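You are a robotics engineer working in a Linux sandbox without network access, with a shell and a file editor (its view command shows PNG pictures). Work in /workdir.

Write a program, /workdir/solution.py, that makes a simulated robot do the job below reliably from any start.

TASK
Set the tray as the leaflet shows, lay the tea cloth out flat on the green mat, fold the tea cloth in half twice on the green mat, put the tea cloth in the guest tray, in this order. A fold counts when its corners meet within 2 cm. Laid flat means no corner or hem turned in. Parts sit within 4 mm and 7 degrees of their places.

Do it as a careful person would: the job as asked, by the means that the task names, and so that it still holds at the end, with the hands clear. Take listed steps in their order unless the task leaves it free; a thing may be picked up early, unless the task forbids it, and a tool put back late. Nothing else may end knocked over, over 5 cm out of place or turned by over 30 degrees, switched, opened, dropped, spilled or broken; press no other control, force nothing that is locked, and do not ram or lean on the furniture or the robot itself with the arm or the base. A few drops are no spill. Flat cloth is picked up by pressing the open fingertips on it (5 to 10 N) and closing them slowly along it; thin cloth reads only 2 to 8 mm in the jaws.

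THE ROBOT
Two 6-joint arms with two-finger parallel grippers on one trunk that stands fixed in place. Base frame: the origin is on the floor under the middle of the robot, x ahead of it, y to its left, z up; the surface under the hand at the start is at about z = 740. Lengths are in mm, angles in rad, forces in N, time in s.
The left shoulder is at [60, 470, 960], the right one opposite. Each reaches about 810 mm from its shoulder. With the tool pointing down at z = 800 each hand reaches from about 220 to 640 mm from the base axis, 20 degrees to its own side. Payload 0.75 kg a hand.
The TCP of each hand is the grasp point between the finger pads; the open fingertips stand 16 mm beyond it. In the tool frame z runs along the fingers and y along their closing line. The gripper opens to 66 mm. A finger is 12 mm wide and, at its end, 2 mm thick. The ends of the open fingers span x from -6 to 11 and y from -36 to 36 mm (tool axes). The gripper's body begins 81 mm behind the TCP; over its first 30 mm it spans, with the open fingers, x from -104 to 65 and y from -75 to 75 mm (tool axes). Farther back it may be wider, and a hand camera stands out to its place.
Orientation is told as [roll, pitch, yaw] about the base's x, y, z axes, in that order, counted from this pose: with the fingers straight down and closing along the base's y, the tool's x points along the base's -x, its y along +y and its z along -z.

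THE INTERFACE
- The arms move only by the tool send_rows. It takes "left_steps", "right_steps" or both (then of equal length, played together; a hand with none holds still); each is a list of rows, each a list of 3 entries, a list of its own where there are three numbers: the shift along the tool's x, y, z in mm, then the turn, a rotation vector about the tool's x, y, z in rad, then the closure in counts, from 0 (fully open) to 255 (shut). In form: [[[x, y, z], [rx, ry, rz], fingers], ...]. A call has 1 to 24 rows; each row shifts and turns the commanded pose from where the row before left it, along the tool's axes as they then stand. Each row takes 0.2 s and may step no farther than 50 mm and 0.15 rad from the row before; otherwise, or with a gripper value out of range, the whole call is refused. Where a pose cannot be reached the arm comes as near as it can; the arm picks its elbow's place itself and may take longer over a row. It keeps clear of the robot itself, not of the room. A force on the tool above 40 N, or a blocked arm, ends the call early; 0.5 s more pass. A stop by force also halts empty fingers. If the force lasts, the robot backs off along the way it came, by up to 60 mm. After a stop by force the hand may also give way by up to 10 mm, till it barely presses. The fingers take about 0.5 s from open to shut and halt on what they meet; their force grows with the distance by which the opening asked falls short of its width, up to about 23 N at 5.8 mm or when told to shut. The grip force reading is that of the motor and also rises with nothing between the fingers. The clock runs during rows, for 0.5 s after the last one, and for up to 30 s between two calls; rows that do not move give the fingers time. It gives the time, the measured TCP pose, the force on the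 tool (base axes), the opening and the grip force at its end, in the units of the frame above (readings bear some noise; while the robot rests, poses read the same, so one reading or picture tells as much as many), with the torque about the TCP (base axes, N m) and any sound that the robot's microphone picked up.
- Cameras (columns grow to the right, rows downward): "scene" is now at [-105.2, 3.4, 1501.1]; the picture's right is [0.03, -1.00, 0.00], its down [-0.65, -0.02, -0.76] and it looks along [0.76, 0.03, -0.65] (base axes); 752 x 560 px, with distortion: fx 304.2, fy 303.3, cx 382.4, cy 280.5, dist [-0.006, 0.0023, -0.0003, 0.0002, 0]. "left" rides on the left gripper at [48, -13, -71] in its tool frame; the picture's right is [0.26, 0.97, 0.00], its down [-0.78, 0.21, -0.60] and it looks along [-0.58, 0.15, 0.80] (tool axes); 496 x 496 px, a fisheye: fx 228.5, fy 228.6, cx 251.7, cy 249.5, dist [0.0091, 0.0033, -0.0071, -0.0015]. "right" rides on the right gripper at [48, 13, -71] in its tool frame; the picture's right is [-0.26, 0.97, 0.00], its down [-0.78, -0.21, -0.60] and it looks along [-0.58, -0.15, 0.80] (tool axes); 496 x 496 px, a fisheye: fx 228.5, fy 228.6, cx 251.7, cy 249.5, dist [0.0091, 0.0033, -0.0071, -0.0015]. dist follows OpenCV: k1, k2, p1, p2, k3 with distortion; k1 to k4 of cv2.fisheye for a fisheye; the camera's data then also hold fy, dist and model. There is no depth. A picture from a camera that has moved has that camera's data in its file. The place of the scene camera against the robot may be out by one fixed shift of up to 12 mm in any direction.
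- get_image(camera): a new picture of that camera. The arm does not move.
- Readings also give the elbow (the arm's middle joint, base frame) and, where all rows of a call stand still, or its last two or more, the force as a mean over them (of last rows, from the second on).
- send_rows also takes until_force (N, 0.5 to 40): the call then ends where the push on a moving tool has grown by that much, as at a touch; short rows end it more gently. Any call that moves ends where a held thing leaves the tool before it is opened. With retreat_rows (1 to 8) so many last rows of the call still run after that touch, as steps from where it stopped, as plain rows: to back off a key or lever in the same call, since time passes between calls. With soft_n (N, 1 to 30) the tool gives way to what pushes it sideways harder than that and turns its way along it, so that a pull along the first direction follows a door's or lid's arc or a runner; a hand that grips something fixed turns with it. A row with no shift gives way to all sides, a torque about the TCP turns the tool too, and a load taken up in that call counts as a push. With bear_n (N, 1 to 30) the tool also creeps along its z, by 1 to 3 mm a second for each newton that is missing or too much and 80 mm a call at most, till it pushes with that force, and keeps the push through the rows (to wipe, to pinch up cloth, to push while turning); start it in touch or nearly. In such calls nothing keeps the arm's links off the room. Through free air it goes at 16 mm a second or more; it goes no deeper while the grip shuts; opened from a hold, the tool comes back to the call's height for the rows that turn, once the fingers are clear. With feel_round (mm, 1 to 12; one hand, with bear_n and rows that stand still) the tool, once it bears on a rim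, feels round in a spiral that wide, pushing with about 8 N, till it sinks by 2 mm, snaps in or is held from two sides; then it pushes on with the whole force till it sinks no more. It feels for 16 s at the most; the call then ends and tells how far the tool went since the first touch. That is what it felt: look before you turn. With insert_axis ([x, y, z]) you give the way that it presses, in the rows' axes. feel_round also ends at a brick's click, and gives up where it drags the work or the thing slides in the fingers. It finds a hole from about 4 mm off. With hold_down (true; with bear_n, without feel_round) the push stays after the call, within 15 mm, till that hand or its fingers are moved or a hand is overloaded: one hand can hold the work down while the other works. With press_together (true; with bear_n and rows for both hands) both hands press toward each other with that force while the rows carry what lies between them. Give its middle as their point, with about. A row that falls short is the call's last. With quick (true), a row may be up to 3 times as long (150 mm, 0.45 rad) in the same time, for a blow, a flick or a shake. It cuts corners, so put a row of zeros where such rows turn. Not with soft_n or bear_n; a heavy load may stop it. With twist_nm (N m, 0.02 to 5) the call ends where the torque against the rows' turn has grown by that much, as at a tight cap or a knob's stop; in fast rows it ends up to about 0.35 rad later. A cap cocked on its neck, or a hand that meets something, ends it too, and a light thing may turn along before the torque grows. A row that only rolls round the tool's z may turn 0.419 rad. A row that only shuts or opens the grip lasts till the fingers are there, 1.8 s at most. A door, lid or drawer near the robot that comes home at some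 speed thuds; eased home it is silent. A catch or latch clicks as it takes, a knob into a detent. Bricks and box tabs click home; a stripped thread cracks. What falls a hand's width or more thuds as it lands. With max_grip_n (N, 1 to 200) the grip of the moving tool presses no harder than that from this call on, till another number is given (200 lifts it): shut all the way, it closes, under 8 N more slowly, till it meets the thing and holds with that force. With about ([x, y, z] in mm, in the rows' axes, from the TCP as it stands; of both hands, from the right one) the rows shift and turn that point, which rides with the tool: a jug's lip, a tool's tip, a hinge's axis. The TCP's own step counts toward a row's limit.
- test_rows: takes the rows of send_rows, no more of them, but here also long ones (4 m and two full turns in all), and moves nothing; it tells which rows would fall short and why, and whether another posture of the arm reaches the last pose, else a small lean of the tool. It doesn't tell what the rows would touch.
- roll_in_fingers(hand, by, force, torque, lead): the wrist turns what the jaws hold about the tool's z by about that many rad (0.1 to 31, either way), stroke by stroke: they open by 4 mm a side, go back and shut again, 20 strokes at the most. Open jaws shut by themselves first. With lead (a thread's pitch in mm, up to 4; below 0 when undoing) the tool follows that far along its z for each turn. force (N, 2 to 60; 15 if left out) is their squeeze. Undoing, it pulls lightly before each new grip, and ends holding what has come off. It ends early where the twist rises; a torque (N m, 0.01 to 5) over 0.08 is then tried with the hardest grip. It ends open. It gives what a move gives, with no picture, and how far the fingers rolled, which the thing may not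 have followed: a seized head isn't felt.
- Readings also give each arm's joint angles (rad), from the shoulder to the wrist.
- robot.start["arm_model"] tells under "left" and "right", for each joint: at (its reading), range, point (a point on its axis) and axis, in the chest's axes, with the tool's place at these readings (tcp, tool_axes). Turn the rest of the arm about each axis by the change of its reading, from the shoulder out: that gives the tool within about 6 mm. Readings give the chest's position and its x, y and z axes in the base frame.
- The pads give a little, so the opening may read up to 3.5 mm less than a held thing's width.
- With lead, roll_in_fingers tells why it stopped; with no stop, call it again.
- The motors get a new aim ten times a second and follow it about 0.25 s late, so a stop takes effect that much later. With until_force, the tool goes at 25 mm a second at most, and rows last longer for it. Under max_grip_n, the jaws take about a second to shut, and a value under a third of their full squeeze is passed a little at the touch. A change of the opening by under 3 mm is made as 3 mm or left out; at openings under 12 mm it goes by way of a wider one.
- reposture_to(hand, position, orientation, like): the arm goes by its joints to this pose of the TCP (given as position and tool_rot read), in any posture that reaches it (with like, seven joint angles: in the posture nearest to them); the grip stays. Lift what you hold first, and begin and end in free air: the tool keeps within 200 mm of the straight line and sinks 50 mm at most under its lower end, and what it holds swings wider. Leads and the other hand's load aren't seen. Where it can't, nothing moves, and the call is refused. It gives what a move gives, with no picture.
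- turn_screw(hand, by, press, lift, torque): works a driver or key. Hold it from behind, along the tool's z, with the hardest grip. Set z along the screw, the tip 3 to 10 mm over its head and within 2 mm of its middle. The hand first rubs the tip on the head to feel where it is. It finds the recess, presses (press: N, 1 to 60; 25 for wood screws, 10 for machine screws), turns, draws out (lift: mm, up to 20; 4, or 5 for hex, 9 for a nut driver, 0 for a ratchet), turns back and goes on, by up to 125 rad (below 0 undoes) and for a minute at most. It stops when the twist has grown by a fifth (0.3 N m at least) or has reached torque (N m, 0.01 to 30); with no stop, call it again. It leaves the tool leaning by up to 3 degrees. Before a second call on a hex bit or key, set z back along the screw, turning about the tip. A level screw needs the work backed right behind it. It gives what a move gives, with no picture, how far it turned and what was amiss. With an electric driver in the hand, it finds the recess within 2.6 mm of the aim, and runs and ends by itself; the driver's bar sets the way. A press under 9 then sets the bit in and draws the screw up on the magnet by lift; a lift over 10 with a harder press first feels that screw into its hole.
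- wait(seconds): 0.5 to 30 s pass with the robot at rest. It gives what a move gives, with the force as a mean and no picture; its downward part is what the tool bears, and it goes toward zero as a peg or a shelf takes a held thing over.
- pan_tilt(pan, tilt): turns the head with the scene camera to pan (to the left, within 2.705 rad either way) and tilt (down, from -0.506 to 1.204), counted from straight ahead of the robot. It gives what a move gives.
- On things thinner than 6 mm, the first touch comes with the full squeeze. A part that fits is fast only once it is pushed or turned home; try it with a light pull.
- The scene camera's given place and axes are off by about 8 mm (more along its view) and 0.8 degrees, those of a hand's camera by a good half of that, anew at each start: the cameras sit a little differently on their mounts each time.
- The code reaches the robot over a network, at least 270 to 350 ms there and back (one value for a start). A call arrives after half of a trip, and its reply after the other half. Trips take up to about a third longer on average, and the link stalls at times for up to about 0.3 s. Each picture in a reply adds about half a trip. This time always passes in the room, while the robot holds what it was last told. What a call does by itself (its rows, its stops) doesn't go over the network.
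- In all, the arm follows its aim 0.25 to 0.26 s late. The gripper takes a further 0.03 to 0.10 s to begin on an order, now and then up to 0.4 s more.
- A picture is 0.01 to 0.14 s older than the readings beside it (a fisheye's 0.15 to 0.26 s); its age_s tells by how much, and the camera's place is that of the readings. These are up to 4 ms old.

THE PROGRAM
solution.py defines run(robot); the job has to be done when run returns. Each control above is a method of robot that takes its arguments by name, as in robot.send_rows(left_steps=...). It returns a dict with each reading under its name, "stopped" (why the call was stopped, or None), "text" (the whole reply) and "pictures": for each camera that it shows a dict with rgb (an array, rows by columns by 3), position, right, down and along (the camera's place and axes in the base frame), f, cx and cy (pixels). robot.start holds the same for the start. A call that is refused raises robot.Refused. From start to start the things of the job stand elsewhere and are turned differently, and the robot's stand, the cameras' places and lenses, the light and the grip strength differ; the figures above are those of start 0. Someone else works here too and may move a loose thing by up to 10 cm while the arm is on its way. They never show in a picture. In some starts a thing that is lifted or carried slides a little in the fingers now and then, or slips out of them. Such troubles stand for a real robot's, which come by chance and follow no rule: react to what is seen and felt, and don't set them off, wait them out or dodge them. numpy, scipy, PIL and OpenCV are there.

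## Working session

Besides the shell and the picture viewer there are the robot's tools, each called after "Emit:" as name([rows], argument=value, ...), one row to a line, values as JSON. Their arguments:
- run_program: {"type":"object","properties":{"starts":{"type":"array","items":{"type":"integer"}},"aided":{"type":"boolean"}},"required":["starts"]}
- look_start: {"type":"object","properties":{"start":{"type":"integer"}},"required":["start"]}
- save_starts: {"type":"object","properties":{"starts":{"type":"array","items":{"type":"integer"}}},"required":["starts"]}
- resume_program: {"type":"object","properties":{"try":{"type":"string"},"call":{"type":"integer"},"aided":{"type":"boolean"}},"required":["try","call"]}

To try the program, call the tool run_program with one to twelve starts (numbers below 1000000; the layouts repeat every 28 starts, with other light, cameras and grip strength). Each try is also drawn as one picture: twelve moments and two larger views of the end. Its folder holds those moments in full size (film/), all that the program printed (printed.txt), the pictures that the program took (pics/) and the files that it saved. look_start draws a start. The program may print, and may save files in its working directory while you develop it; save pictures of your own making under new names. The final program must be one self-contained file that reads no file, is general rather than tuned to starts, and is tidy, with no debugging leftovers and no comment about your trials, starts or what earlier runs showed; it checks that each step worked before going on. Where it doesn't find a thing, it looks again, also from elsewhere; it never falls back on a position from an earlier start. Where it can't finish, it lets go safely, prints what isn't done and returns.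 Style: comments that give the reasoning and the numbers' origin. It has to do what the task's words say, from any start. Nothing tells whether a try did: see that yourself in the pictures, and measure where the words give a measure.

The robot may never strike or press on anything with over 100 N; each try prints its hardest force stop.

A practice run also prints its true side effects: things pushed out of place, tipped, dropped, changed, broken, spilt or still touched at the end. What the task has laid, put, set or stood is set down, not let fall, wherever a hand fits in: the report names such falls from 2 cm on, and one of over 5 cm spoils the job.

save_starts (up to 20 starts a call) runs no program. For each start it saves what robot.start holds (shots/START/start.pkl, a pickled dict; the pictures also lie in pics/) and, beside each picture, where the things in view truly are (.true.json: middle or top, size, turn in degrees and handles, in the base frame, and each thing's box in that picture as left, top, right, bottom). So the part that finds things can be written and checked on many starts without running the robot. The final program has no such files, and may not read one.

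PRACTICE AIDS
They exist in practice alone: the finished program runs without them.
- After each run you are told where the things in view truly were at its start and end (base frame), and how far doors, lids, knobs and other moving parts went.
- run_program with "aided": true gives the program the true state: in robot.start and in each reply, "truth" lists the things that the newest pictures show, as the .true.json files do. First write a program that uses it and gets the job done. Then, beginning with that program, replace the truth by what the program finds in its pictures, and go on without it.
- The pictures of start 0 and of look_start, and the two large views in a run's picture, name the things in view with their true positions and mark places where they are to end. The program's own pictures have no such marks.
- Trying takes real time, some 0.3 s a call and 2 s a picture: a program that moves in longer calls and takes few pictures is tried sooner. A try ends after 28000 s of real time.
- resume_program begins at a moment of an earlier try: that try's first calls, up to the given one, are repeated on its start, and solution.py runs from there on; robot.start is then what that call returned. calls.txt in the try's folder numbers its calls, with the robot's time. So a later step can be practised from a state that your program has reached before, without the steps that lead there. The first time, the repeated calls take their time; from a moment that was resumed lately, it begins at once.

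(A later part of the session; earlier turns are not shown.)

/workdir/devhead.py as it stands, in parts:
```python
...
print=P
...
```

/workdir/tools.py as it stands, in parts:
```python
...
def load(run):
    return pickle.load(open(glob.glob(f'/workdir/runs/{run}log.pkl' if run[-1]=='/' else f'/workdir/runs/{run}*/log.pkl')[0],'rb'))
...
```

```bash
cd /workdir && python3 - <<'E'
from tools import *
for s,rng in ((50,range(101,108)),(29,range(103,109))):
  L=load('106_start%d/'%s)
  for i in rng:
    n,k,r=L[i]
    print(s,i,n,{a:len(b) for a,b in k.items() if 'steps' in a},[r.get(h+'_position') for h in('left','right')],[r.get(h+'_contact_force') for h in('left','right')],[r.get(h+'_joint angles') for h in('left','right')],r['stopped'])
    print('   ',[l[:200] for l in r['text'].split('\n') if ':' not in l[:25] or 'row' in l])
E
grep -n "\[10[2-9]\]\|\[11[0-2]\]" runs/106_start50/out.txt | cut -c1-220;  grep  " recover t" runs/106_start{50,37,54}/out.txt | cut -c1-220
```

```text
50 101 send_rows {'left_steps': 11, 'right_steps': 11} [[446.0, 132.8, 924.1], [455.0, -124.7, 922.1]] [[0.9, -0.9, -2.1], [-0.7, 1.4, -1.7]] [[0.709, 0.59, 0.0, 1.157, 0.024, 1.391, -0.827], [0.717, 0.642, 0.0, 1.072, 0.003, 1.426, -0.853]] None
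    ["left joints allow a turn about the tool's z of: [2.094, -3.84]", "right joints allow a turn about the tool's z of: [3.84, -2.094]"]
50 102 send_rows {'left_steps': 14, 'right_steps': 14} [[366.7, -20.4, 929.9], [556.8, -192.2, 927.6]] [[-1.5, 2.1, -1.3], [-4.8, -3.4, -0.3]] [[0.915, 0.621, 0.0, 1.138, 0.319, 1.098, 0.045], [0.618, 0.897, 0.0, 0.616, -0.311, 1.651, -1.712]] None
    ["left joints allow a turn about the tool's z of: [2.967, -2.967]", "right joints allow a turn about the tool's z of: [4.712, -1.222]"]
50 103 send_rows {'left_steps': 13, 'right_steps': 13} [[343.5, -199.0, 928.7], [597.5, -205.8, 922.5]] [[-2.0, 5.3, 0.3], [4.8, 4.4, 0.7]] [[1.206, 0.986, 0.0, 0.618, -0.192, 0.738, 1.175], [0.684, 0.988, 0.0, 0.602, -0.744, 1.555, -2.225]] None
    ["left joints allow a turn about the tool's z of: [4.189, -1.745]", "right joints allow a turn about the tool's z of: [5.236, -0.698]"]
50 104 send_rows {'left_steps': 3, 'right_steps': 3} [[343.5, -199.1, 928.8], [597.4, -205.8, 922.6]] [[-1.5, 5.6, -0.3], [3.4, 4.2, 0.6]] [[1.206, 0.988, 0.0, 0.616, -0.195, 0.738, 1.175], [0.684, 0.988, 0.0, 0.604, -0.744, 1.555, -2.225]] None
    ["left joints allow a turn about the tool's z of: [4.189, -1.745]", "right joints allow a turn about the tool's z of: [5.236, -0.698]"]
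50 105 send_rows {'left_steps': 18, 'right_steps': 18} [[343.1, -180.7, 884.0], [598.6, -191.7, 897.2]] [[1.3, -4.9, -2.1], [5.0, 4.4, 0.3]] [[1.199, 1.012, 0.0, 0.661, -0.19, 0.796, 1.162], [0.696, 1.026, 0.0, 0.602, -0.728, 1.503, -2.18]] None
    ['right hand out of reach, approached as far as the arm can: row 6 (row 6: the arm would meet the other arm; short by 4.0 mm and 0.017 rad)', "left joints allow a turn about the tool's z of: [0.0, -1.745]", "right joints allow a turn about the tool's z of: [5.236, -0.873]"]
50 106 send_rows {'left_steps': 14, 'right_steps': 14} [[307.0, -69.4, 831.4], [564.1, -85.7, 830.7]] [[1.7, -4.1, -1.3], [5.5, 4.8, -0.8]] [[1.203, 0.723, 0.0, 1.318, -0.291, 0.695, 1.213], [0.709, 0.965, 0.0, 0.819, -0.209, 1.061, -2.133]] None
    ["left joints allow a turn about the tool's z of: [4.189, -1.745]", "right joints allow a turn about the tool's z of: [5.061, -0.873]"]
50 107 send_rows {'left_steps': 14, 'right_steps': 14} [[271.9, 32.9, 775.5], [534.8, 15.4, 769.8]] [[1.8, -2.8, -1.3], [-3.9, -3.1, 0.9]] [[1.21, 0.63, 0.0, 1.672, -0.356, 0.686, 1.236], [0.702, 1.101, 0.0, 0.866, 0.552, 0.663, -2.56]] None
    ["left joints allow a turn about the tool's z of: [4.189, -1.745]", "right joints allow a turn about the tool's z of: [5.585, -0.349]"]
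29 103 send_rows {'left_steps': 11, 'right_steps': 11} [[455.3, 90.2, 922.1], [466.8, -170.4, 920.4]] [[1.1, -0.2, -0.9], [0.7, 1.0, -1.2]] [[0.744, 0.796, 0.0, 0.794, 0.061, 1.592, -0.766], [0.646, 0.545, 0.0, 1.246, -0.028, 1.321, -0.99]] None
    ["left joints allow a turn about the tool's z of: [2.269, -3.665]", "right joints allow a turn about the tool's z of: [4.014, -1.92]"]
29 104 send_rows {'left_steps': 14, 'right_steps': 14} [[379.8, -39.6, 930.7], [563.0, -212.2, 929.5]] [[-1.7, 0.7, -0.7], [0.1, -0.3, 0.6]] [[0.908, 0.756, 0.0, 0.892, 0.333, 1.244, 0.105], [0.595, 0.899, 0.0, 0.616, -0.353, 1.676, -1.803]] None
    ["left joints allow a turn about the tool's z of: [3.142, -2.793]", "right joints allow a turn about the tool's z of: [4.712, -1.222]"]
29 105 send_rows {'left_steps': 14, 'right_steps': 14} [[362.4, -199.2, 924.8], [593.9, -208.9, 931.5]] [[-2.0, 5.1, 0.3], [-5.3, -4.9, -0.1]] [[1.176, 0.997, 0.0, 0.635, -0.18, 0.658, 1.187], [0.67, 0.965, 0.0, 0.592, -0.689, 1.581, -2.196]] None
    ["left joints allow a turn about the tool's z of: [0.0, -1.745]", "right joints allow a turn about the tool's z of: [5.236, -0.698]"]
29 106 send_rows {'left_steps': 3, 'right_steps': 3} [[362.3, -199.5, 924.9], [593.8, -208.5, 931.2]] [[-2.1, 3.8, 0.8], [0.7, 0.4, 0.0]] [[1.176, 0.997, 0.0, 0.635, -0.18, 0.658, 1.187], [0.672, 0.969, 0.0, 0.588, -0.691, 1.583, -2.197]] None
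    ["left joints allow a turn about the tool's z of: [0.0, -1.745]", "right joints allow a turn about the tool's z of: [5.236, -0.698]"]
29 107 send_rows {'left_steps': 20, 'right_steps': 20} [[362.6, -200.0, 923.3], [593.8, -208.5, 931.0]] [[-1.3, 6.7, -0.9], [0.3, 0.1, 1.4]] [[1.176, 1.004, 0.0, 0.627, -0.183, 0.66, 1.189], [0.672, 0.969, 0.0, 0.588, -0.691, 1.583, -2.197]] None
    ['right hand out of reach, approached as far as the arm can: row 1 (row 1: the arm would meet the other arm; short by 4.0 mm and 0.017 rad)', "left joints allow a turn about the tool's z of: [0.0, -1.745]", "right joints allow a turn about the tool's z of: [5.236, -0.873]"]
29 108 send_rows {'left_steps': 23, 'right_steps': 23} [[360.7, -196.2, 910.5], [593.3, -206.8, 926.5]] [[0.8, -3.4, -0.2], [0.6, 0.4, 1.2]] [[1.178, 1.005, 0.0, 0.651, -0.182, 0.663, 1.182], [0.672, 0.969, 0.0, 0.599, -0.681, 1.573, -2.194]] None
    ['right hand out of reach, approached as far as the arm can: row 1 (row 1: the arm would meet the other arm; short by 4.0 mm and 0.017 rad)', "left joints allow a turn about the tool's z of: [0.0, -1.745]", "right joints allow a turn about the tool's z of: [5.236, -0.873]"]
25:[105] TEXT right hand out of reach, approached as far as the arm can: row 6 (row 6: the arm would meet the other arm; short by 4.0 mm and 0.017 rad)
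26:[105] > recover a move was refused: row 1 steps farther than a row can; nothing moved
27:[105] trying again: a move was refused: row 1 steps farther than a row can; nothing moved
28:[112] SURVEY recover t 267 area 0.49 box 317 153 0.51 760.00 [[252, -100, 748], [553, -89, 743], [558, -80, 742], [257, -89, 741]] [301, 301, 12, 10, 307, 296]
29:[112] SNAP
30:[112] > hang_and_lay True True {'left': [252.0, -103.0], 'right': [552.0, -86.0]}
runs/106_start50/out.txt:[112] SURVEY recover t 267 area 0.49 box 317 153 0.51 760.00 [[252, -100, 748], [553, -89, 743], [558, -80, 742], [257, -89, 741]] [301, 301, 12, 10, 307, 296]
runs/106_start50/out.txt:[164] SURVEY recover t 387 area 0.28 box 116 294 0.29 764.00 [[319, 174, 746], [354, -116, 741], [360, -114, 741], [335, 166, 741]] [292, 281, 18, 6, 291, 283]
runs/106_start50/out.txt:[286] SURVEY recover t 717 area 0.46 box 311 147 0.48 763.00 [[252, -84, 746], [551, -80, 741], [550, -77, 747], [257, -78, 746]] [299, 293, 8, 3, 298, 294]
runs/106_start37/out.txt:[116] SURVEY recover t 266 area 0.49 box 316 152 0.52 763.00 [[254, -106, 748], [548, -97, 742], [560, -84, 745], [263, -97, 741]] [294, 297, 13, 18, 307, 285]
runs/106_start37/out.txt:[131] SURVEY recover t 301 area 0.47 box 307 153 0.51 759.00 [[259, -90, 747], [558, -80, 743], [566, -74, 744], [268, -90, 741]] [299, 298, 9, 10, 307, 290]
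runs/106_start37/out.txt:[234] SURVEY recover t 570 area 0.47 box 310 152 0.50 762.00 [[256, -104, 741], [555, -82, 741], [554, -80, 744], [264, -98, 754]] [300, 291, 10, 2, 299, 291]
runs/106_start54/out.txt:[128] > recover the fold line could not be pinched evenly
runs/106_start54/out.txt:[132] SURVEY recover t 309 area 0.83 box 276 300 0.87 774.00 [[319, -203, 746], [589, -202, 744], [583, 98, 741], [347, 94, 741]] [270, 236, 298, 300, 400, 382]
runs/106_start54/out.txt:[190] SURVEY recover t 457 area 0.48 box 309 151 0.51 759.00 [[573, -188, 746], [571, -175, 745], [268, -180, 741], [275, -194, 746]] [13, 16, 298, 303, 305, 297]
```

```bash
cd /workdir && grep -h "TEXT" runs/106_*/out.txt | cut -c1-175 | sed 's/right hand out of reach, approached as far as the arm can//;s/left hand out of reach, approached as far as the arm can//' | head -30; grep -c TEXT runs/106_*/out.txt; grep "press\|aim off" runs/106_start54/out.txt | cut -c1-200 | head -5
```

```text
[107] TEXT : row 1 (row 1: the arm would meet the other arm; short by 4.0 mm and 0.017 rad)
[108] TEXT : row 1 (row 1: the arm would meet the other arm; short by 4.0 mm and 0.017 rad)
[110] TEXT : row 1 (row 1: the arm would meet the other arm; short by 19.0 mm and 0.017 rad)
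[179] TEXT : row 11 (row 11: the arm would meet the other arm; short by 24.0 mm and 0.0 rad)
[182] TEXT : row 1 (row 1: the arm would meet the other arm; short by 19.0 mm and 0.017 rad)
[184] TEXT : row 7 (row 7: the arm would meet the other arm; short by 3.0 mm and 0.0 rad)
[192] TEXT : row 11 (row 11: the arm would meet the other arm; short by 26.0 mm and 0.0 rad)
[203] TEXT : row 10 (row 10: the arm would meet the other arm; short by 14.0 mm and 0.0 rad)
[205] TEXT : row 2 (row 2: the arm would meet the other arm; short by 8.0 mm and 0.0 rad)
[210] TEXT : row 10 (row 10: the arm would meet the other arm; short by 4.0 mm and 0.0 rad)
[219] TEXT : row 3 (row 3: the arm would meet the other arm; short by 16.0 mm and 0.0 rad)
[221] TEXT : row 1 (row 1: the arm would meet the other arm; short by 5.0 mm and 0.0 rad)
[222] TEXT : row 1 (row 1: the arm would meet the other arm; short by 8.0 mm and 0.017 rad)
[222] TEXT : row 1 (row 1: the arm would meet the other arm; short by 11.0 mm and 0.017 rad)
[224] TEXT : row 1 (row 1: the arm would meet the other arm; short by 20.0 mm and 0.035 rad)
[107] TEXT : row 8 (row 8: the arm would meet the other arm; short by 4.0 mm and 0.017 rad)
[109] TEXT : row 11 (row 11: the arm would meet the other arm; short by 5.0 mm and 0.017 rad)
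[227] TEXT : row 6 (row 6: the arm would meet the other arm; short by 4.0 mm and 0.017 rad)
[105] TEXT : row 6 (row 6: the arm would meet the other arm; short by 4.0 mm and 0.017 rad)
[279] TEXT : row 6 (row 6: the arm would meet the other arm; short by 6.0 mm and 0.017 rad)
[184] TEXT : row 9 (row 9: the arm would meet the other arm; short by 5.0 mm and 0.017 rad)
runs/106_start29/out.txt:3
runs/106_start30/out.txt:12
runs/106_start36/out.txt:0
runs/106_start37/out.txt:3
runs/106_start44/out.txt:0
runs/106_start45/out.txt:0
runs/106_start49/out.txt:0
runs/106_start50/out.txt:2
runs/106_start54/out.txt:1
runs/106_start56/out.txt:0
runs/106_start71/out.txt:0
runs/106_start79/out.txt:0
[35] press ('l', 'x 0.8 y -0.2 z -0.1 roll 0.1 tilt 0 F 8 up -2')
[41] press ('l', 'x -4.5 y 1.0 z 3.5 roll 0.8 tilt 34 F 6 up -2')
[115] aim off [-0.6, -1.3]
[119] press ('l', 'x 0.8 y 1.2 z 0.9 roll -0.0 tilt 0 F 5 up -2') ('r', 'x 0.7 y 1.0 z 2.6 roll 0.2 tilt 0 F 9 up 2')
[127] press ('l', 'x -5.8 y 9.0 z 12.3 roll 1.8 tilt 0 F 5 up -2') ('r', 'x -1.1 y -2.6 z 2.8 roll -0.3 tilt 0 F 6 up -4')
```

```bash
cd /workdir && for s in 56 71 79; do echo == $s; grep "recover\|DONE\|None\|0.05)\|(6.0, 0.2)\|> seat\|STOP" runs/106_start$s/out.txt | cut -c1-180; done
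```

```text
== 56
[58] > seat t 92 drip bowl
[64] measure drip bowl (1.0, 0.02) true [ 362.5 -120.4  740. ] tilt 0 guess [39.5 78.4  0. ] seen None 13
[93] measure drip bowl (5.0, 0.05) true [ 552.6 -255.7  746. ] tilt 0 guess [0.  1.4 0. ] seen (array([ 0.1,  0.6, -1.4]), 0) 72
[118] > seat t 187 tea mug
[149] measure tea mug (5.0, 0.05) true [ 550.  -351.7  746. ] tilt 0 guess [1.1 0.4 0. ] seen (array([ 1.1,  0.5, -2.9]), 1) 72
[179] > seat t 283 tea infuser
[215] measure tea infuser (5.0, 0.05) true [ 552.  -351.7  780. ] tilt 0 guess [-0.4  0.7  0. ] seen (array([ 0.4,  0.7, -1.2]), 0) 72
[236] measure mug lid (6.0, 0.02) true [403.  -43.7 755.5] tilt 1 guess [-0.7  0.2 -0.1] seen None 22
[243] > seat t 379 mug lid
[272] measure mug lid (5.0, 0.05) true [ 550.  -350.7  822. ] tilt 0 guess [ 2.1 -0.5  1. ] seen (array([-1.6, -0.4,  0. ]), 1) 71
[274] > seat t 424 mug lid
[280] measure mug lid (1.0, 0.02) true [ 550.  -350.7  822. ] tilt 0 guess [ 82.  -43.3 -82. ] seen None 5
[280] > recover t 437 the mug lid is not where it was
[285] > seat t 446 mug lid
[291] measure mug lid (1.0, 0.02) true [ 550.  -350.7  822. ] tilt 0 guess [ 82.  -43.3 -82. ] seen None 8
[291] > recover t 459 the mug lid is not where it was
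[296] > seat t 468 mug lid
[302] measure mug lid (1.0, 0.02) true [ 550.  -350.7  822. ] tilt 0 guess [ 82.  -43.3 -82. ] seen None 5
[302] > recover t 481 the mug lid is not where it was
[307] > seat t 490 mug lid
[313] measure mug lid (1.0, 0.02) true [ 550.  -350.7  822. ] tilt 0 guess [ 82.  -43.3 -82. ] seen None 7
[313] > recover t 502 the mug lid is not where it was
[318] > seat t 512 mug lid
[324] measure mug lid (1.0, 0.02) true [ 550.  -350.7  822. ] tilt 0 guess [ 82.  -43.3 -82. ] seen None 7
[324] > recover t 524 the mug lid is not where it was
[329] > seat t 534 mug lid
[335] measure mug lid (1.0, 0.02) true [ 550.  -350.7  822. ] tilt 0 guess [ 82.  -43.3 -82. ] seen None 7
[335] > recover t 546 the mug lid is not where it was
[340] > seat t 556 mug lid
[346] measure mug lid (1.0, 0.02) true [ 550.  -350.7  822. ] tilt 0 guess [ 82.  -43.3 -82. ] seen None 8
[346] > recover t 568 the mug lid is not where it was
== 71
[55] > seat t 87 drip bowl
[85] measure drip bowl (5.0, 0.05) true [ 506.9 -403.8  746. ] tilt 0 guess [0.6 0.  0. ] seen (array([0.4, 0.5, 0.6]), 2) 69
[114] > seat t 180 tea mug
[147] measure tea mug (5.0, 0.05) true [ 506.4 -499.8  746. ] tilt 0 guess [ 0.8 -1.3  0. ] seen (array([ 2. ,  0.1, -1.8]), 1) 71
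[149] > seat t 232 tea infuser
[182] measure tea infuser (5.0, 0.05) true [ 507.4 -499.8  780. ] tilt 0 guess [ 0.9 -0.6  0. ] seen (array([ 2.6,  0.5, -0.6]), 0) 72
[202] measure mug lid (6.0, 0.02) true [402.1 -41.2 753.5] tilt 0 guess [-0.2  0.7 -0.6] seen None 23
[209] > seat t 327 mug lid
[241] measure mug lid (5.0, 0.05) true [ 509.4 -498.8  822. ] tilt 0 guess [ 0.5 -0.3  1. ] seen (array([ 0.6,  0.1, -0.8]), 2) 72
[243] DONE 374.80 {'drip bowl': ([-0.7, 0.7, 0.0], 0), 'tea mug': ([-0.6, 1.7, 0.0], 0), 'tea infuser': ([-0.8, 1.3, 0.0], 0), 'mug lid': ([-0.5, 0.3, -1.0], 0)}
== 79
[58] > seat t 94 drip bowl
[89] measure drip bowl (5.0, 0.05) true [ 514.3 -448.2  746. ] tilt 0 guess [ 1.2 -0.5  0. ] seen (array([-0.3, -0.6, -0.5]), 1) 71
[100] > recover t 164 a finger has met the tea mug's rim
[129] > seat t 215 tea mug
[161] measure tea mug (5.0, 0.05) true [ 516.9 -546.1  746. ] tilt 0 guess [-0.7 -0.7  0. ] seen (array([ 0.6, -0.9, -1.9]), 1) 65
[188] > seat t 311 tea infuser
[224] measure tea infuser (5.0, 0.05) true [ 516.9 -545.1  780. ] tilt 0 guess [ 0.5 -2.   0. ] seen (array([ 0.3, -1.4, -0.2]), 0) 72
[237] measure mug lid (6.0, 0.02) true [653.7 100.8 740. ] tilt 0 guess [-2.5  1.6 -0.9] seen None 25
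[243] measure mug lid (6.0, 0.02) true [ 404.  -101.9  758. ] tilt 0 guess [-2.5  1.3 -0.6] seen None 10
[250] > seat t 409 mug lid
[285] measure mug lid (5.0, 0.05) true [ 516.9 -547.1  822. ] tilt 0 guess [0.3 0.7 1. ] seen (array([-0.6,  0.3,  0. ]), 1) 71
[287] DONE 462.50 {'drip bowl': ([-1.3, 1.6, 0.0], 0), 'tea mug': ([0.7, 0.7, 0.0], 0), 'tea infuser': ([-0.6, 1.8, 0.0], 0), 'mug lid': ([-0.3, -0.7, -1.0], 0)}
```

```bash
cd /workdir; wc -l src/*.py; cat src/84_folding.py; cat src/86_cloth.py
```

```text
   155 src/10_geometry.py
   162 src/20_pictures.py
   194 src/30_calibration.py
   325 src/40_arms.py
   114 src/50_room.py
   126 src/60_seeing_parts.py
   323 src/65_setting.py
   137 src/70_seeing_cloth.py
   264 src/80_cloth.py
   278 src/82_spreading.py
   247 src/84_folding.py
   115 src/86_cloth.py
  2440 total


# ----------------------------------------------------------------- folding
# A strip's or a packet's place has its x from the first crease to the hems. The crease
# lies toward the robot, so the strip runs from right to left.

HALF = CLOTH / 2
LOWEST_LEAN = 0.73      # leaning further, a gripper's body would meet the table
FOLD_GRIP = 49.0        # the cloth buckles in steps of a sixth of 100 mm; this takes three of them
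FOLD_HANG = HALF - 16   # what hangs below the fingertips from a pinched fold line
FOLD_INSET = 17.0       # from an edge to the middle of the 12 mm wide fingertips
STRIP = np.array([HALF, CLOTH])


def outline_of(place, size):
    """Points round a rectangle."""
    corners = rectangle(place, size)
    return np.linspace(corners, np.roll(corners, -1, 0), 6, endpoint=False).reshape(-1, 2)


def on_crease(lean, over):
    """The left hand's axes at a strip's crease, in the strip's axes, with the cloth turned over by that angle."""
    return about_y(-lean) @ tool_axes(np.pi / 2 + over)


def on_hems(lean, over):
    """The same for the right hand at the strip's end, slanted toward the crease."""
    lean = np.pi / 2 - (np.pi / 2 - lean) * np.cos(over)    # it stays above the cloth, whichever face is up
    return turn([-over, 0, 0]) @ tool_axes(SLANT + np.pi, lean, SLANT + np.pi / 2)


class Folding(Spreading):
    bias = dict.fromkeys(HANDS, 0.0)    # how far beyond the middle the fold line is pinched

    # ---- the first fold
    # Carried corner to corner, so stiff a cloth buckles into a Z. So the hands pinch the fold line
    # itself and lift it: both halves then hang side by side, equally long, and are laid down together.

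    def fold_line(self, tips):
        """The pinches at the middles of the two side hems, whose ends are tips[hand], near one first."""
        poses = {}
        for hand, (near, far) in tips.items():
            inward = left_of(unit(far - near)) * -SIDE[hand]
            poses[hand] = self.touching(hand, (near + far) / 2 + FOLD_INSET * inward, bearing(inward), FOLD_GRIP)
        if not all(poses.values()):
            raise Trouble("there is no room to pinch the fold line")
        return poses

    def see_tips(self, view, ends, within):
        """Those corners anew, from a hand's own camera: the outline's ends along their hem."""
        tips = []
        for end, other in zip(ends, ends[::-1]):
            shape = Shape.seen(view, end, 130.0, scale=0.5, least_area=800)
            corner = shape and shape.nearest(end, within)
            if not corner:
                raise Trouble("a corner of the tea cloth is not where it was")
            way = unit(end - other)
            tips.append(corner.point + way * ((shape.outmost(way, corner.point, 9) - corner.point) @ way))
        return np.array(tips)

    def pinch_fold_line(self, shape):
        """Pinch the middles of both side hems. Returns the poses."""
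        arms = self.arms
        tips = np.array([corner.tip for corner in shape.square()])
        tips = {"left": tips[[3, 2]], "right": tips[[0, 1]]}
        self.come_over({hand: arms.swung(hand, point + 120 * UP, axes) for hand, (point, axes) in self.fold_line(tips).items()}, FULL_OPEN)
        arms.grip(HANDS, [FULL_OPEN])
        views = {hand: arms.look(hand) for hand in HANDS}
        tips = {hand: self.see_tips(views[hand], ends, 25) for hand, ends in tips.items()}
        poses = self.fold_line({hand: ends + self.bias[hand] * unit(ends[1] - ends[0]) for hand, ends in tips.items()})
        for hand, (point, axes) in poses.items():      # the hem is seldom quite straight
            near = Shape.seen(views[hand], point, 130.0, scale=0.5, least_area=800)
            if near:
                poses[hand] = at(near.inside(point[:2], heading(yaw_of(axes)), FOLD_INSET), point[2]), axes
        # A pinch that has taken one step of the cloth too many reads over 8 mm.
        if not self.pinch(poses, FOLD_GRIP, 48.0, within=1.8) and max(arms.opening.values()) < 5:
            # If the crease has formed a step beside the middle, one half looks some 25 mm the longer.
            arms.grip(HANDS, [0])
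            drawn = {hand: self.see_tips(arms.look(hand), ends + 0.1 * (ends[::-1] - ends), 35) for hand, ends in tips.items()}
            longer = {hand: np.diff(norm(ends - arms.pose(hand)[0][:2]))[0] for hand, ends in drawn.items()}
            print(longer)
            if max(map(abs, longer.values())) < 15:
                return poses
            self.bias = {hand: 3.0 * np.sign(longer[hand]) * (abs(longer[hand]) >= 15) for hand in HANDS}
        self.bear_down(poses, PINCH_FORCE - 1)
        arms.glide(HANDS, np.linspace(14, FULL_OPEN, 9))
        raise Trouble("the fold line could not be pinched evenly")

    def first_fold(self, shape):
        arms = self.arms
        poses = self.pinch_fold_line(shape)
        start = Pair(arms, self.room, poses).start
        start[3] -= 1.5 * np.pi
        place = self.strip_place()

        def station(ahead, height):
            return np.r_[world(place, [TAB - HALF / 2 + ahead, 0]), TABLE + height, place[2]]

        def go(stations, leans, tilts, speed):
            """A hand's lean rolls the crease at its end; if the two differ, the halves come to lie askew.
            So both lean alike, and get their reach from a tilt along the crease."""
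            paths = {hand: [] for hand in HANDS}
            for (x, y, z, yaw), lean, tilt in zip(stations, leans, tilts):
                for hand, over in zip(HANDS, (0.0, np.pi)):
                    point = at(world(np.r_[x, y, yaw], [0, -SIDE[hand] * start[4] / 2]), z)
                    paths[hand].append(arms.swung(hand, point, about_z(yaw) @ turn([tilt, 0, 0]) @ on_crease(lean, over)))
            if not all(paths["left"] + paths["right"]):
                raise Trouble("the hands can't reach where the strip has to go")
            arms.move(paths, speed)

        # Straight up first, so that both halves are drawn in alike.
        lifted = np.r_[start[:2], TABLE + 165, place[2] + wrap(start[3] - place[2])]
        go([lifted], [0.0], [0.0], 14)
        shares = np.linspace(0, 1, 5)[1:]
        go(lifted + shares[:, None] * (station(FOLD_HANG + BRUSH, 175) - lifted), HANG_LEAN * shares, CREASE_TILT * shares, STEADY)
        arms.grip(HANDS, [0] * 3)
        # The lower half lags behind by the bend under the fingers; a low drag draws it level.
        down = np.r_[laying(station(FOLD_HANG + BRUSH, 0), station(30, 18), FOLD_HANG - 6), [station(22, 10), station(0, 9)]]
        go(down, np.interp(local(place, down)[:, 0], (TAB - HALF / 2, 110), (LAID_LEAN, HANG_LEAN)), [CREASE_TILT] * len(down), 10)
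        self.note("laid")
        arms.grip(["right"], [32.0])
        arms.shift(["right"], lambda axes: (14 * UP, [0, -25, 60], [0, -130, 130]), 14)
        arms.park(["right"])
        return place

    def strip_place(self):
        """Where the strip is laid: pointing at the robot, with its hems toward the tray."""
        low, high = self.free_width()
        return np.array([min(TURNED_X, self.mat[0] + 40),
                         max(np.clip(high - 160, -130, -100), min(low + 82, -60)), -np.pi / 2])

    def leaning(self, hand, point, axes_at, lean):
        """The pose at point with as much of that lean as there is room for."""
        for lean in np.arange(lean, -0.01, -0.08):
            pose = self.arms.swung(hand, point, axes_at(lean))
            if self.fits(hand, pose, 14.0):
                return pose
        raise Trouble("the %s hand can't reach where the cloth has to go" % hand)

    def strip(self, shape):
        """The place of a cloth that lies neatly folded once; else None."""
        place = shape.place + [0, 0, 0 if shape.size[0] < shape.size[1] else -np.pi / 2]
        place[2] = wrap(place[2] + np.pi / 4, np.pi) - np.pi / 4
        corners = [shape.nearest(point, 25) for point in rectangle(place, STRIP)]
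        if not all(corners):
            return None
        # Hems that miss each other by 20 mm make the strip 20 mm longer or 10 mm wider.
        tips = local(place, [corner.tip for corner in corners])
        widths, lengths = tips[[1, 2], 0] - tips[[0, 3], 0], tips[[3, 2], 1] - tips[[0, 1], 1]
        self.measured = widths, lengths
        return place if (abs(widths - 149) < 13).all() and (abs(lengths - 300) < 17).all() else None

    # ---- the second fold
    # Two layers that hang free splay apart, and a pinch from above often misses the lower one. So the
    # strip is turned to point at the robot; the hands take its near end by the faces and turn it over
    # like a page, while the far end stays on the mat.

    def take_corners(self, place):
        """The left hand raises the crease's end over the strip. The end's edge then stands as a straight
        spike on the hems' corners, and the right hand shuts sideways on both of them."""
        arms, axes = self.arms, about_z(place[2])
        point = arms.pose("left")[0]
        arms.move({"left": [self.leaning("left", point + axes @ way, lambda lean: axes @ on_crease(lean, over), lean)
                            for way, lean, over in RAISE]}, SLOW)
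        self.note("raised")
        tip = world(place, np.array([HALF / 2, -HALF]) + DRAWN_IN)
        axes = tool_axes(place[2] + np.pi / 2 + SPIKE_YAW, SPIKE_TILT)
        along = about_z(place[2])[:, 1]
        for deeper in (0.0, 7.0, 14.0):
            self.come_over({"right": arms.swung("right", at(tip, TABLE + 60) + about_z(place[2]) @ [15, -15, 0], axes)}, FULL_OPEN)
            arms.grip(["right"], [FULL_OPEN])
            near = Shape.seen(arms.look("right"), tip, 160.0, TABLE + 4, 0.5, 500)
            if near is None:
                raise Trouble("the hems' corners are not to be seen")
            tip = at(near.outmost(heading(place[2] - 1.0), tip, 50), TABLE + 4)
            edge = unit(arms.pose("left")[0] - FOLD_INSET * along - tip)
            grip = tip + SPIKE_GRIP[0] * edge + (SPIKE_GRIP[1] + deeper) * along
            path = [arms.swung("right", grip - back * along + rise * UP, axes)
                    for back, rise in ((42 + deeper, 14), (36 + deeper, 2), (0, 0))]
            if not all(pose and self.room.clearance(pose, FULL_OPEN, ["deck", "tray"]) > 2 for pose in path):
                raise Trouble("there is no room to grip the hems' corners")
            arms.move({"right": path}, SLOW)
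            self.note("under")
            arms.glide(["right"], np.linspace(FULL_OPEN, 14, 6)[1:])
            arms.grip(["right"], [0, 0])
            self.note("shut")
            if arms.opening["right"] > 2.05:        # one layer alone reads under 2 mm
                return
            arms.glide(["right"], np.linspace(14, FULL_OPEN, 6))
            arms.move({"right": path[1::-1]}, SLOW)
        raise Trouble("the hems' corners could not be gripped together")

    def note(self, tag):
        pass

    def page(self, foot, span, stations):
        """The hands' paths with the strip's end. foot is the place of the other end. A station is the
        fingertips' distance from that, their height, and the angle by which the end has turned over."""
        paths = {hand: [] for hand in HANDS}
        for distance, height, angle in stations:
            left, right = at(world(foot, [[HEMS_INSET - span, -distance], [HEMS_INSET, -distance]]), TABLE + height)
            # The left wrist's range ends short of the half turn.
            paths["left"].append(self.leaning("left", left, lambda lean: about_z(foot[2]) @ on_crease(lean, min(angle, 2.65)),
                                              LOWEST_LEAN + 0.35 * np.sin(angle)))
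            paths["right"].append(self.leaning("right", right, lambda lean: about_z(foot[2]) @ on_hems(lean, angle), LOWEST_LEAN))
        return paths

    def second_fold(self, place):
        arms, yaw = self.arms, place[2]
        self.take_corners(place)
        # Lifting draws the far end in to where the hands reach it.
        span = norm(arms.pose("left")[0] - arms.pose("right")[0]) - 2
        foot = np.r_[world(place, [0, HALF]), yaw]
        goal = np.array([max(FOOT_X, self.mat[0] - MAT_SIZE[0] / 2 + HALF + 15), *place[1:]])
        up = [self.page(foot, span, [(270, 80, 0.5)]), self.page(goal, span, LIFTED)]
        arms.move({hand: up[0][hand] + up[1][hand] for hand in HANDS}, SLOW)
        foot = self.see_foot(goal)
        shares = np.array([0.0, 0.22, 0.44, 0.6, 0.78, 0.89, 1.0]) * np.pi / 2
        stations = np.c_[HALF + 5 - (HALF + 5 - END_TAB) * np.sin(shares), 10 + 114 * np.cos(shares), np.pi / 2 + shares]
        arms.move(self.page(foot, span, stations), SLOW)
        self.slip_off(HANDS)

    def see_foot(self, foot):
        """The place of the strip's far end, which lies about at foot."""
        self.arms.grip(HANDS, [0])
        shape = Shape.seen(self.arms.look("scene"), foot[:2], 320.0, least_area=3000)
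        if shape is None:
            raise Trouble("the strip's far end is not to be seen")
        out, along = heading(foot[2]), left_of(heading(foot[2]))
        crease, hems = (shape.outmost(s * out + along, world(foot, [s * HALF / 2, 0]), 80) for s in (-1, 1))
        if abs(norm(hems - crease) - HALF) > 30:
            raise Trouble("the strip's far end does not lie flat")
        return np.r_[(hems + crease) / 2, bearing(hems - crease)]


TURNED_X = 475.0
TAB = 16.0
BRUSH = 50.0
HANG_LEAN, LAID_LEAN, CREASE_TILT = 0.6, -0.2, 0.45
FOOT_X = 450.0
RAISE = (((8, 6, 40), 0.85, 0.1), ((47, 25, 100), 1.0, 0.2))
DRAWN_IN = np.array([-20.0, -3.0])      # how the corners move when the crease is raised
SLANT = 0.5
LIFTED = ((175, 110, 0.9), (170, 145, 1.3))
END_TAB = 33.0
HEMS_INSET = 46.0
SPIKE_YAW, SPIKE_TILT, SPIKE_GRIP = 0.25, 0.7, (19.0, 20.0)


# ------------------------------------------------- the cloth from start to end
# A packet's place has its x from the second crease to the open edges.

PACKET_TOP = 4.0                    # four layers under a fingertip
EDGE_GRIP, EDGE_DEPTH = 40.0, 28.0  # the opening astride an edge, and how far in the inner finger stands


class Cloth(Folding):

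    def packet(self, shape, yaw):
        """The place, near that yaw, of a cloth that lies neatly folded twice; else None."""
        self.measured = shape.size, shape.area / HALF ** 2
        if (abs(shape.size - 157) < 22).all() and shape.area > 0.85 * HALF ** 2:
            return np.r_[shape.place[:2], yaw + wrap(shape.place[2] - yaw, np.pi / 2)]
        return None

    def compartment(self):
        """The packet's place in the tray."""
        return np.r_[world(self.tray, COMPARTMENT), self.tray[2] + np.pi / 2]

    def in_tray(self, shape):
        return (abs(local(self.compartment(), shape.outline)) < COMPARTMENT_SIZE / 2 + 4).all()

    def slide_packet(self, place, goal):
        """Press the open fingertips on its middle and take it along: the layers cling to each other."""
        shares = np.linspace(0, 1, 7)[:, None]
        places = place + np.minimum(shares * [2, 2, 1], 1) * (goal - place)
        for hand, twist in product(HANDS[::-1], np.array([0, -0.5, 0.5, 1]) * np.pi):
            path = [self.touching(hand, step[:2], step[2] + twist, FULL_OPEN) for step in places]
            if all(path) and np.ptp([self.arms.joints(hand, pose)[5] for pose in path]) < 2.5:
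                break
        else:
            raise Trouble("there is no room to move the folded cloth")
        start = path[0][0] + PACKET_TOP * UP, path[0][1]
        self.come_over({hand: (start[0] + 35 * UP, start[1])}, FULL_OPEN)
        height = PACKET_TOP + self.bear_down({hand: start}, PINCH_FORCE)[hand]
        self.arms.move({hand: [(point + height * UP, axes) for point, axes in path]}, SLOW, free=False)
        self.back_off([hand])

    def pinch_crease(self, place):
        """Pinch the middle of the second crease, which wraps all layers. The inner finger stays and pins
        them; the outer one is rolled down to the mat and sweeps the edge up. Returns the pose."""
        arms, inward = self.arms, heading(place[2])

        def astride(edge):
            pose = self.touching("right", edge + (EDGE_DEPTH - EDGE_GRIP / 2) * inward, place[2] - np.pi / 2, EDGE_GRIP)
            if pose is None:
                raise Trouble("there is no room to pinch the folded cloth")
            return pose

        def rolled(opening, height):
            roll = turn(at(-left_of(inward), 0.0) * PACKET_TOP / max(opening, 20.0))
            return {"right": (point + at((EDGE_GRIP - opening) / 2 * inward, height), roll @ axes)}

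        point, axes = astride(world(place, [-HALF / 2, 0]))
        near = self.close_up({"right": (point + PACKET_TOP * UP, axes)}, 70.0, 200.0)["right"]
        if near is None:
            raise Trouble("the folded cloth is not where it was")
        point, axes = astride(near.inside(world(place, [-HALF / 2, 0]), inward, 0.0))
        self.come_over(rolled(EDGE_GRIP, 30.0), EDGE_GRIP)
        height = self.bear_down(rolled(EDGE_GRIP, 1.0), PINCH_FORCE + 2)["right"]
        arms.move(rolled(14.0, 1.0 + height), 2.8, (EDGE_GRIP, 14.0), free=False)
        arms.grip(["right"], [0, 0])
        point = rolled(14.0, 20.0)["right"][0]
        arms.move({"right": (point, axes)}, SLOW)
        self.note("tab")
        if arms.opening["right"] < 2.8:
            raise Trouble("the folded cloth could not be pinched")
        return point, axes

    def into_tray(self, place):
        """Draw the packet over the rim with its crease ahead. Lifted clear, it would fall open."""
        arms, box = self.arms, self.compartment()
        start, axes = self.pinch_crease(place)
        axes = about_z(wrap(box[2] - place[2])) @ axes
        first = local(box, start)[0]
        arms.move({"right": [self.leaning("right", at(world(box, [x, 0]), TABLE + height),
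                                          lambda lean: turn(at(-lean * left_of(heading(box[2])), 0.0)) @ axes, lean)
                             for x, height, lean in ((first - 20, 35, 0.35), *STOW)]}, 10)
        self.slip_off(["right"])

    def fold_and_stow(self):
        """Each round takes the next step and looks at what came of it. A fold that has gone awry is
        opened again by laying the cloth out anew."""
        yaw = None      # of the packet, once there is one
        for _ in range(ROUNDS):
            try:
                if yaw is None:
                    self.second_fold(self.first_fold(self.spread()))
                    yaw = 0.0
                shape = self.survey()
                place, box = self.packet(shape, yaw), self.compartment()
                if place is None:
                    yaw = None
                    raise Trouble("the tea cloth is not folded neatly")
                if self.in_tray(shape):
                    return
                along, across = local(box, place[:2])
                if along < HALF / 2:
                    self.slide_packet(place, box - np.r_[8 * heading(box[2]), 0])
                elif abs(across) > 15 or abs(box[2] - place[2]) > 0.15:
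                    # As it turns, its corners reach out by 110 mm and must pass the rim.
                    self.slide_packet(place, np.r_[world(box, [max(along, TRAY_SIZE[1] / 2 + 125), 0]), box[2]])
                    yaw = box[2]
                else:
                    self.into_tray(place)
            except Trouble as trouble:
                self.recover(trouble)
        raise Trouble("the tea cloth is not folded and in the tray")


ROUNDS = 20
STOW = ((95, 52, 0.6), (0, 45, 0.72), (-60, 26, 0.72))
```

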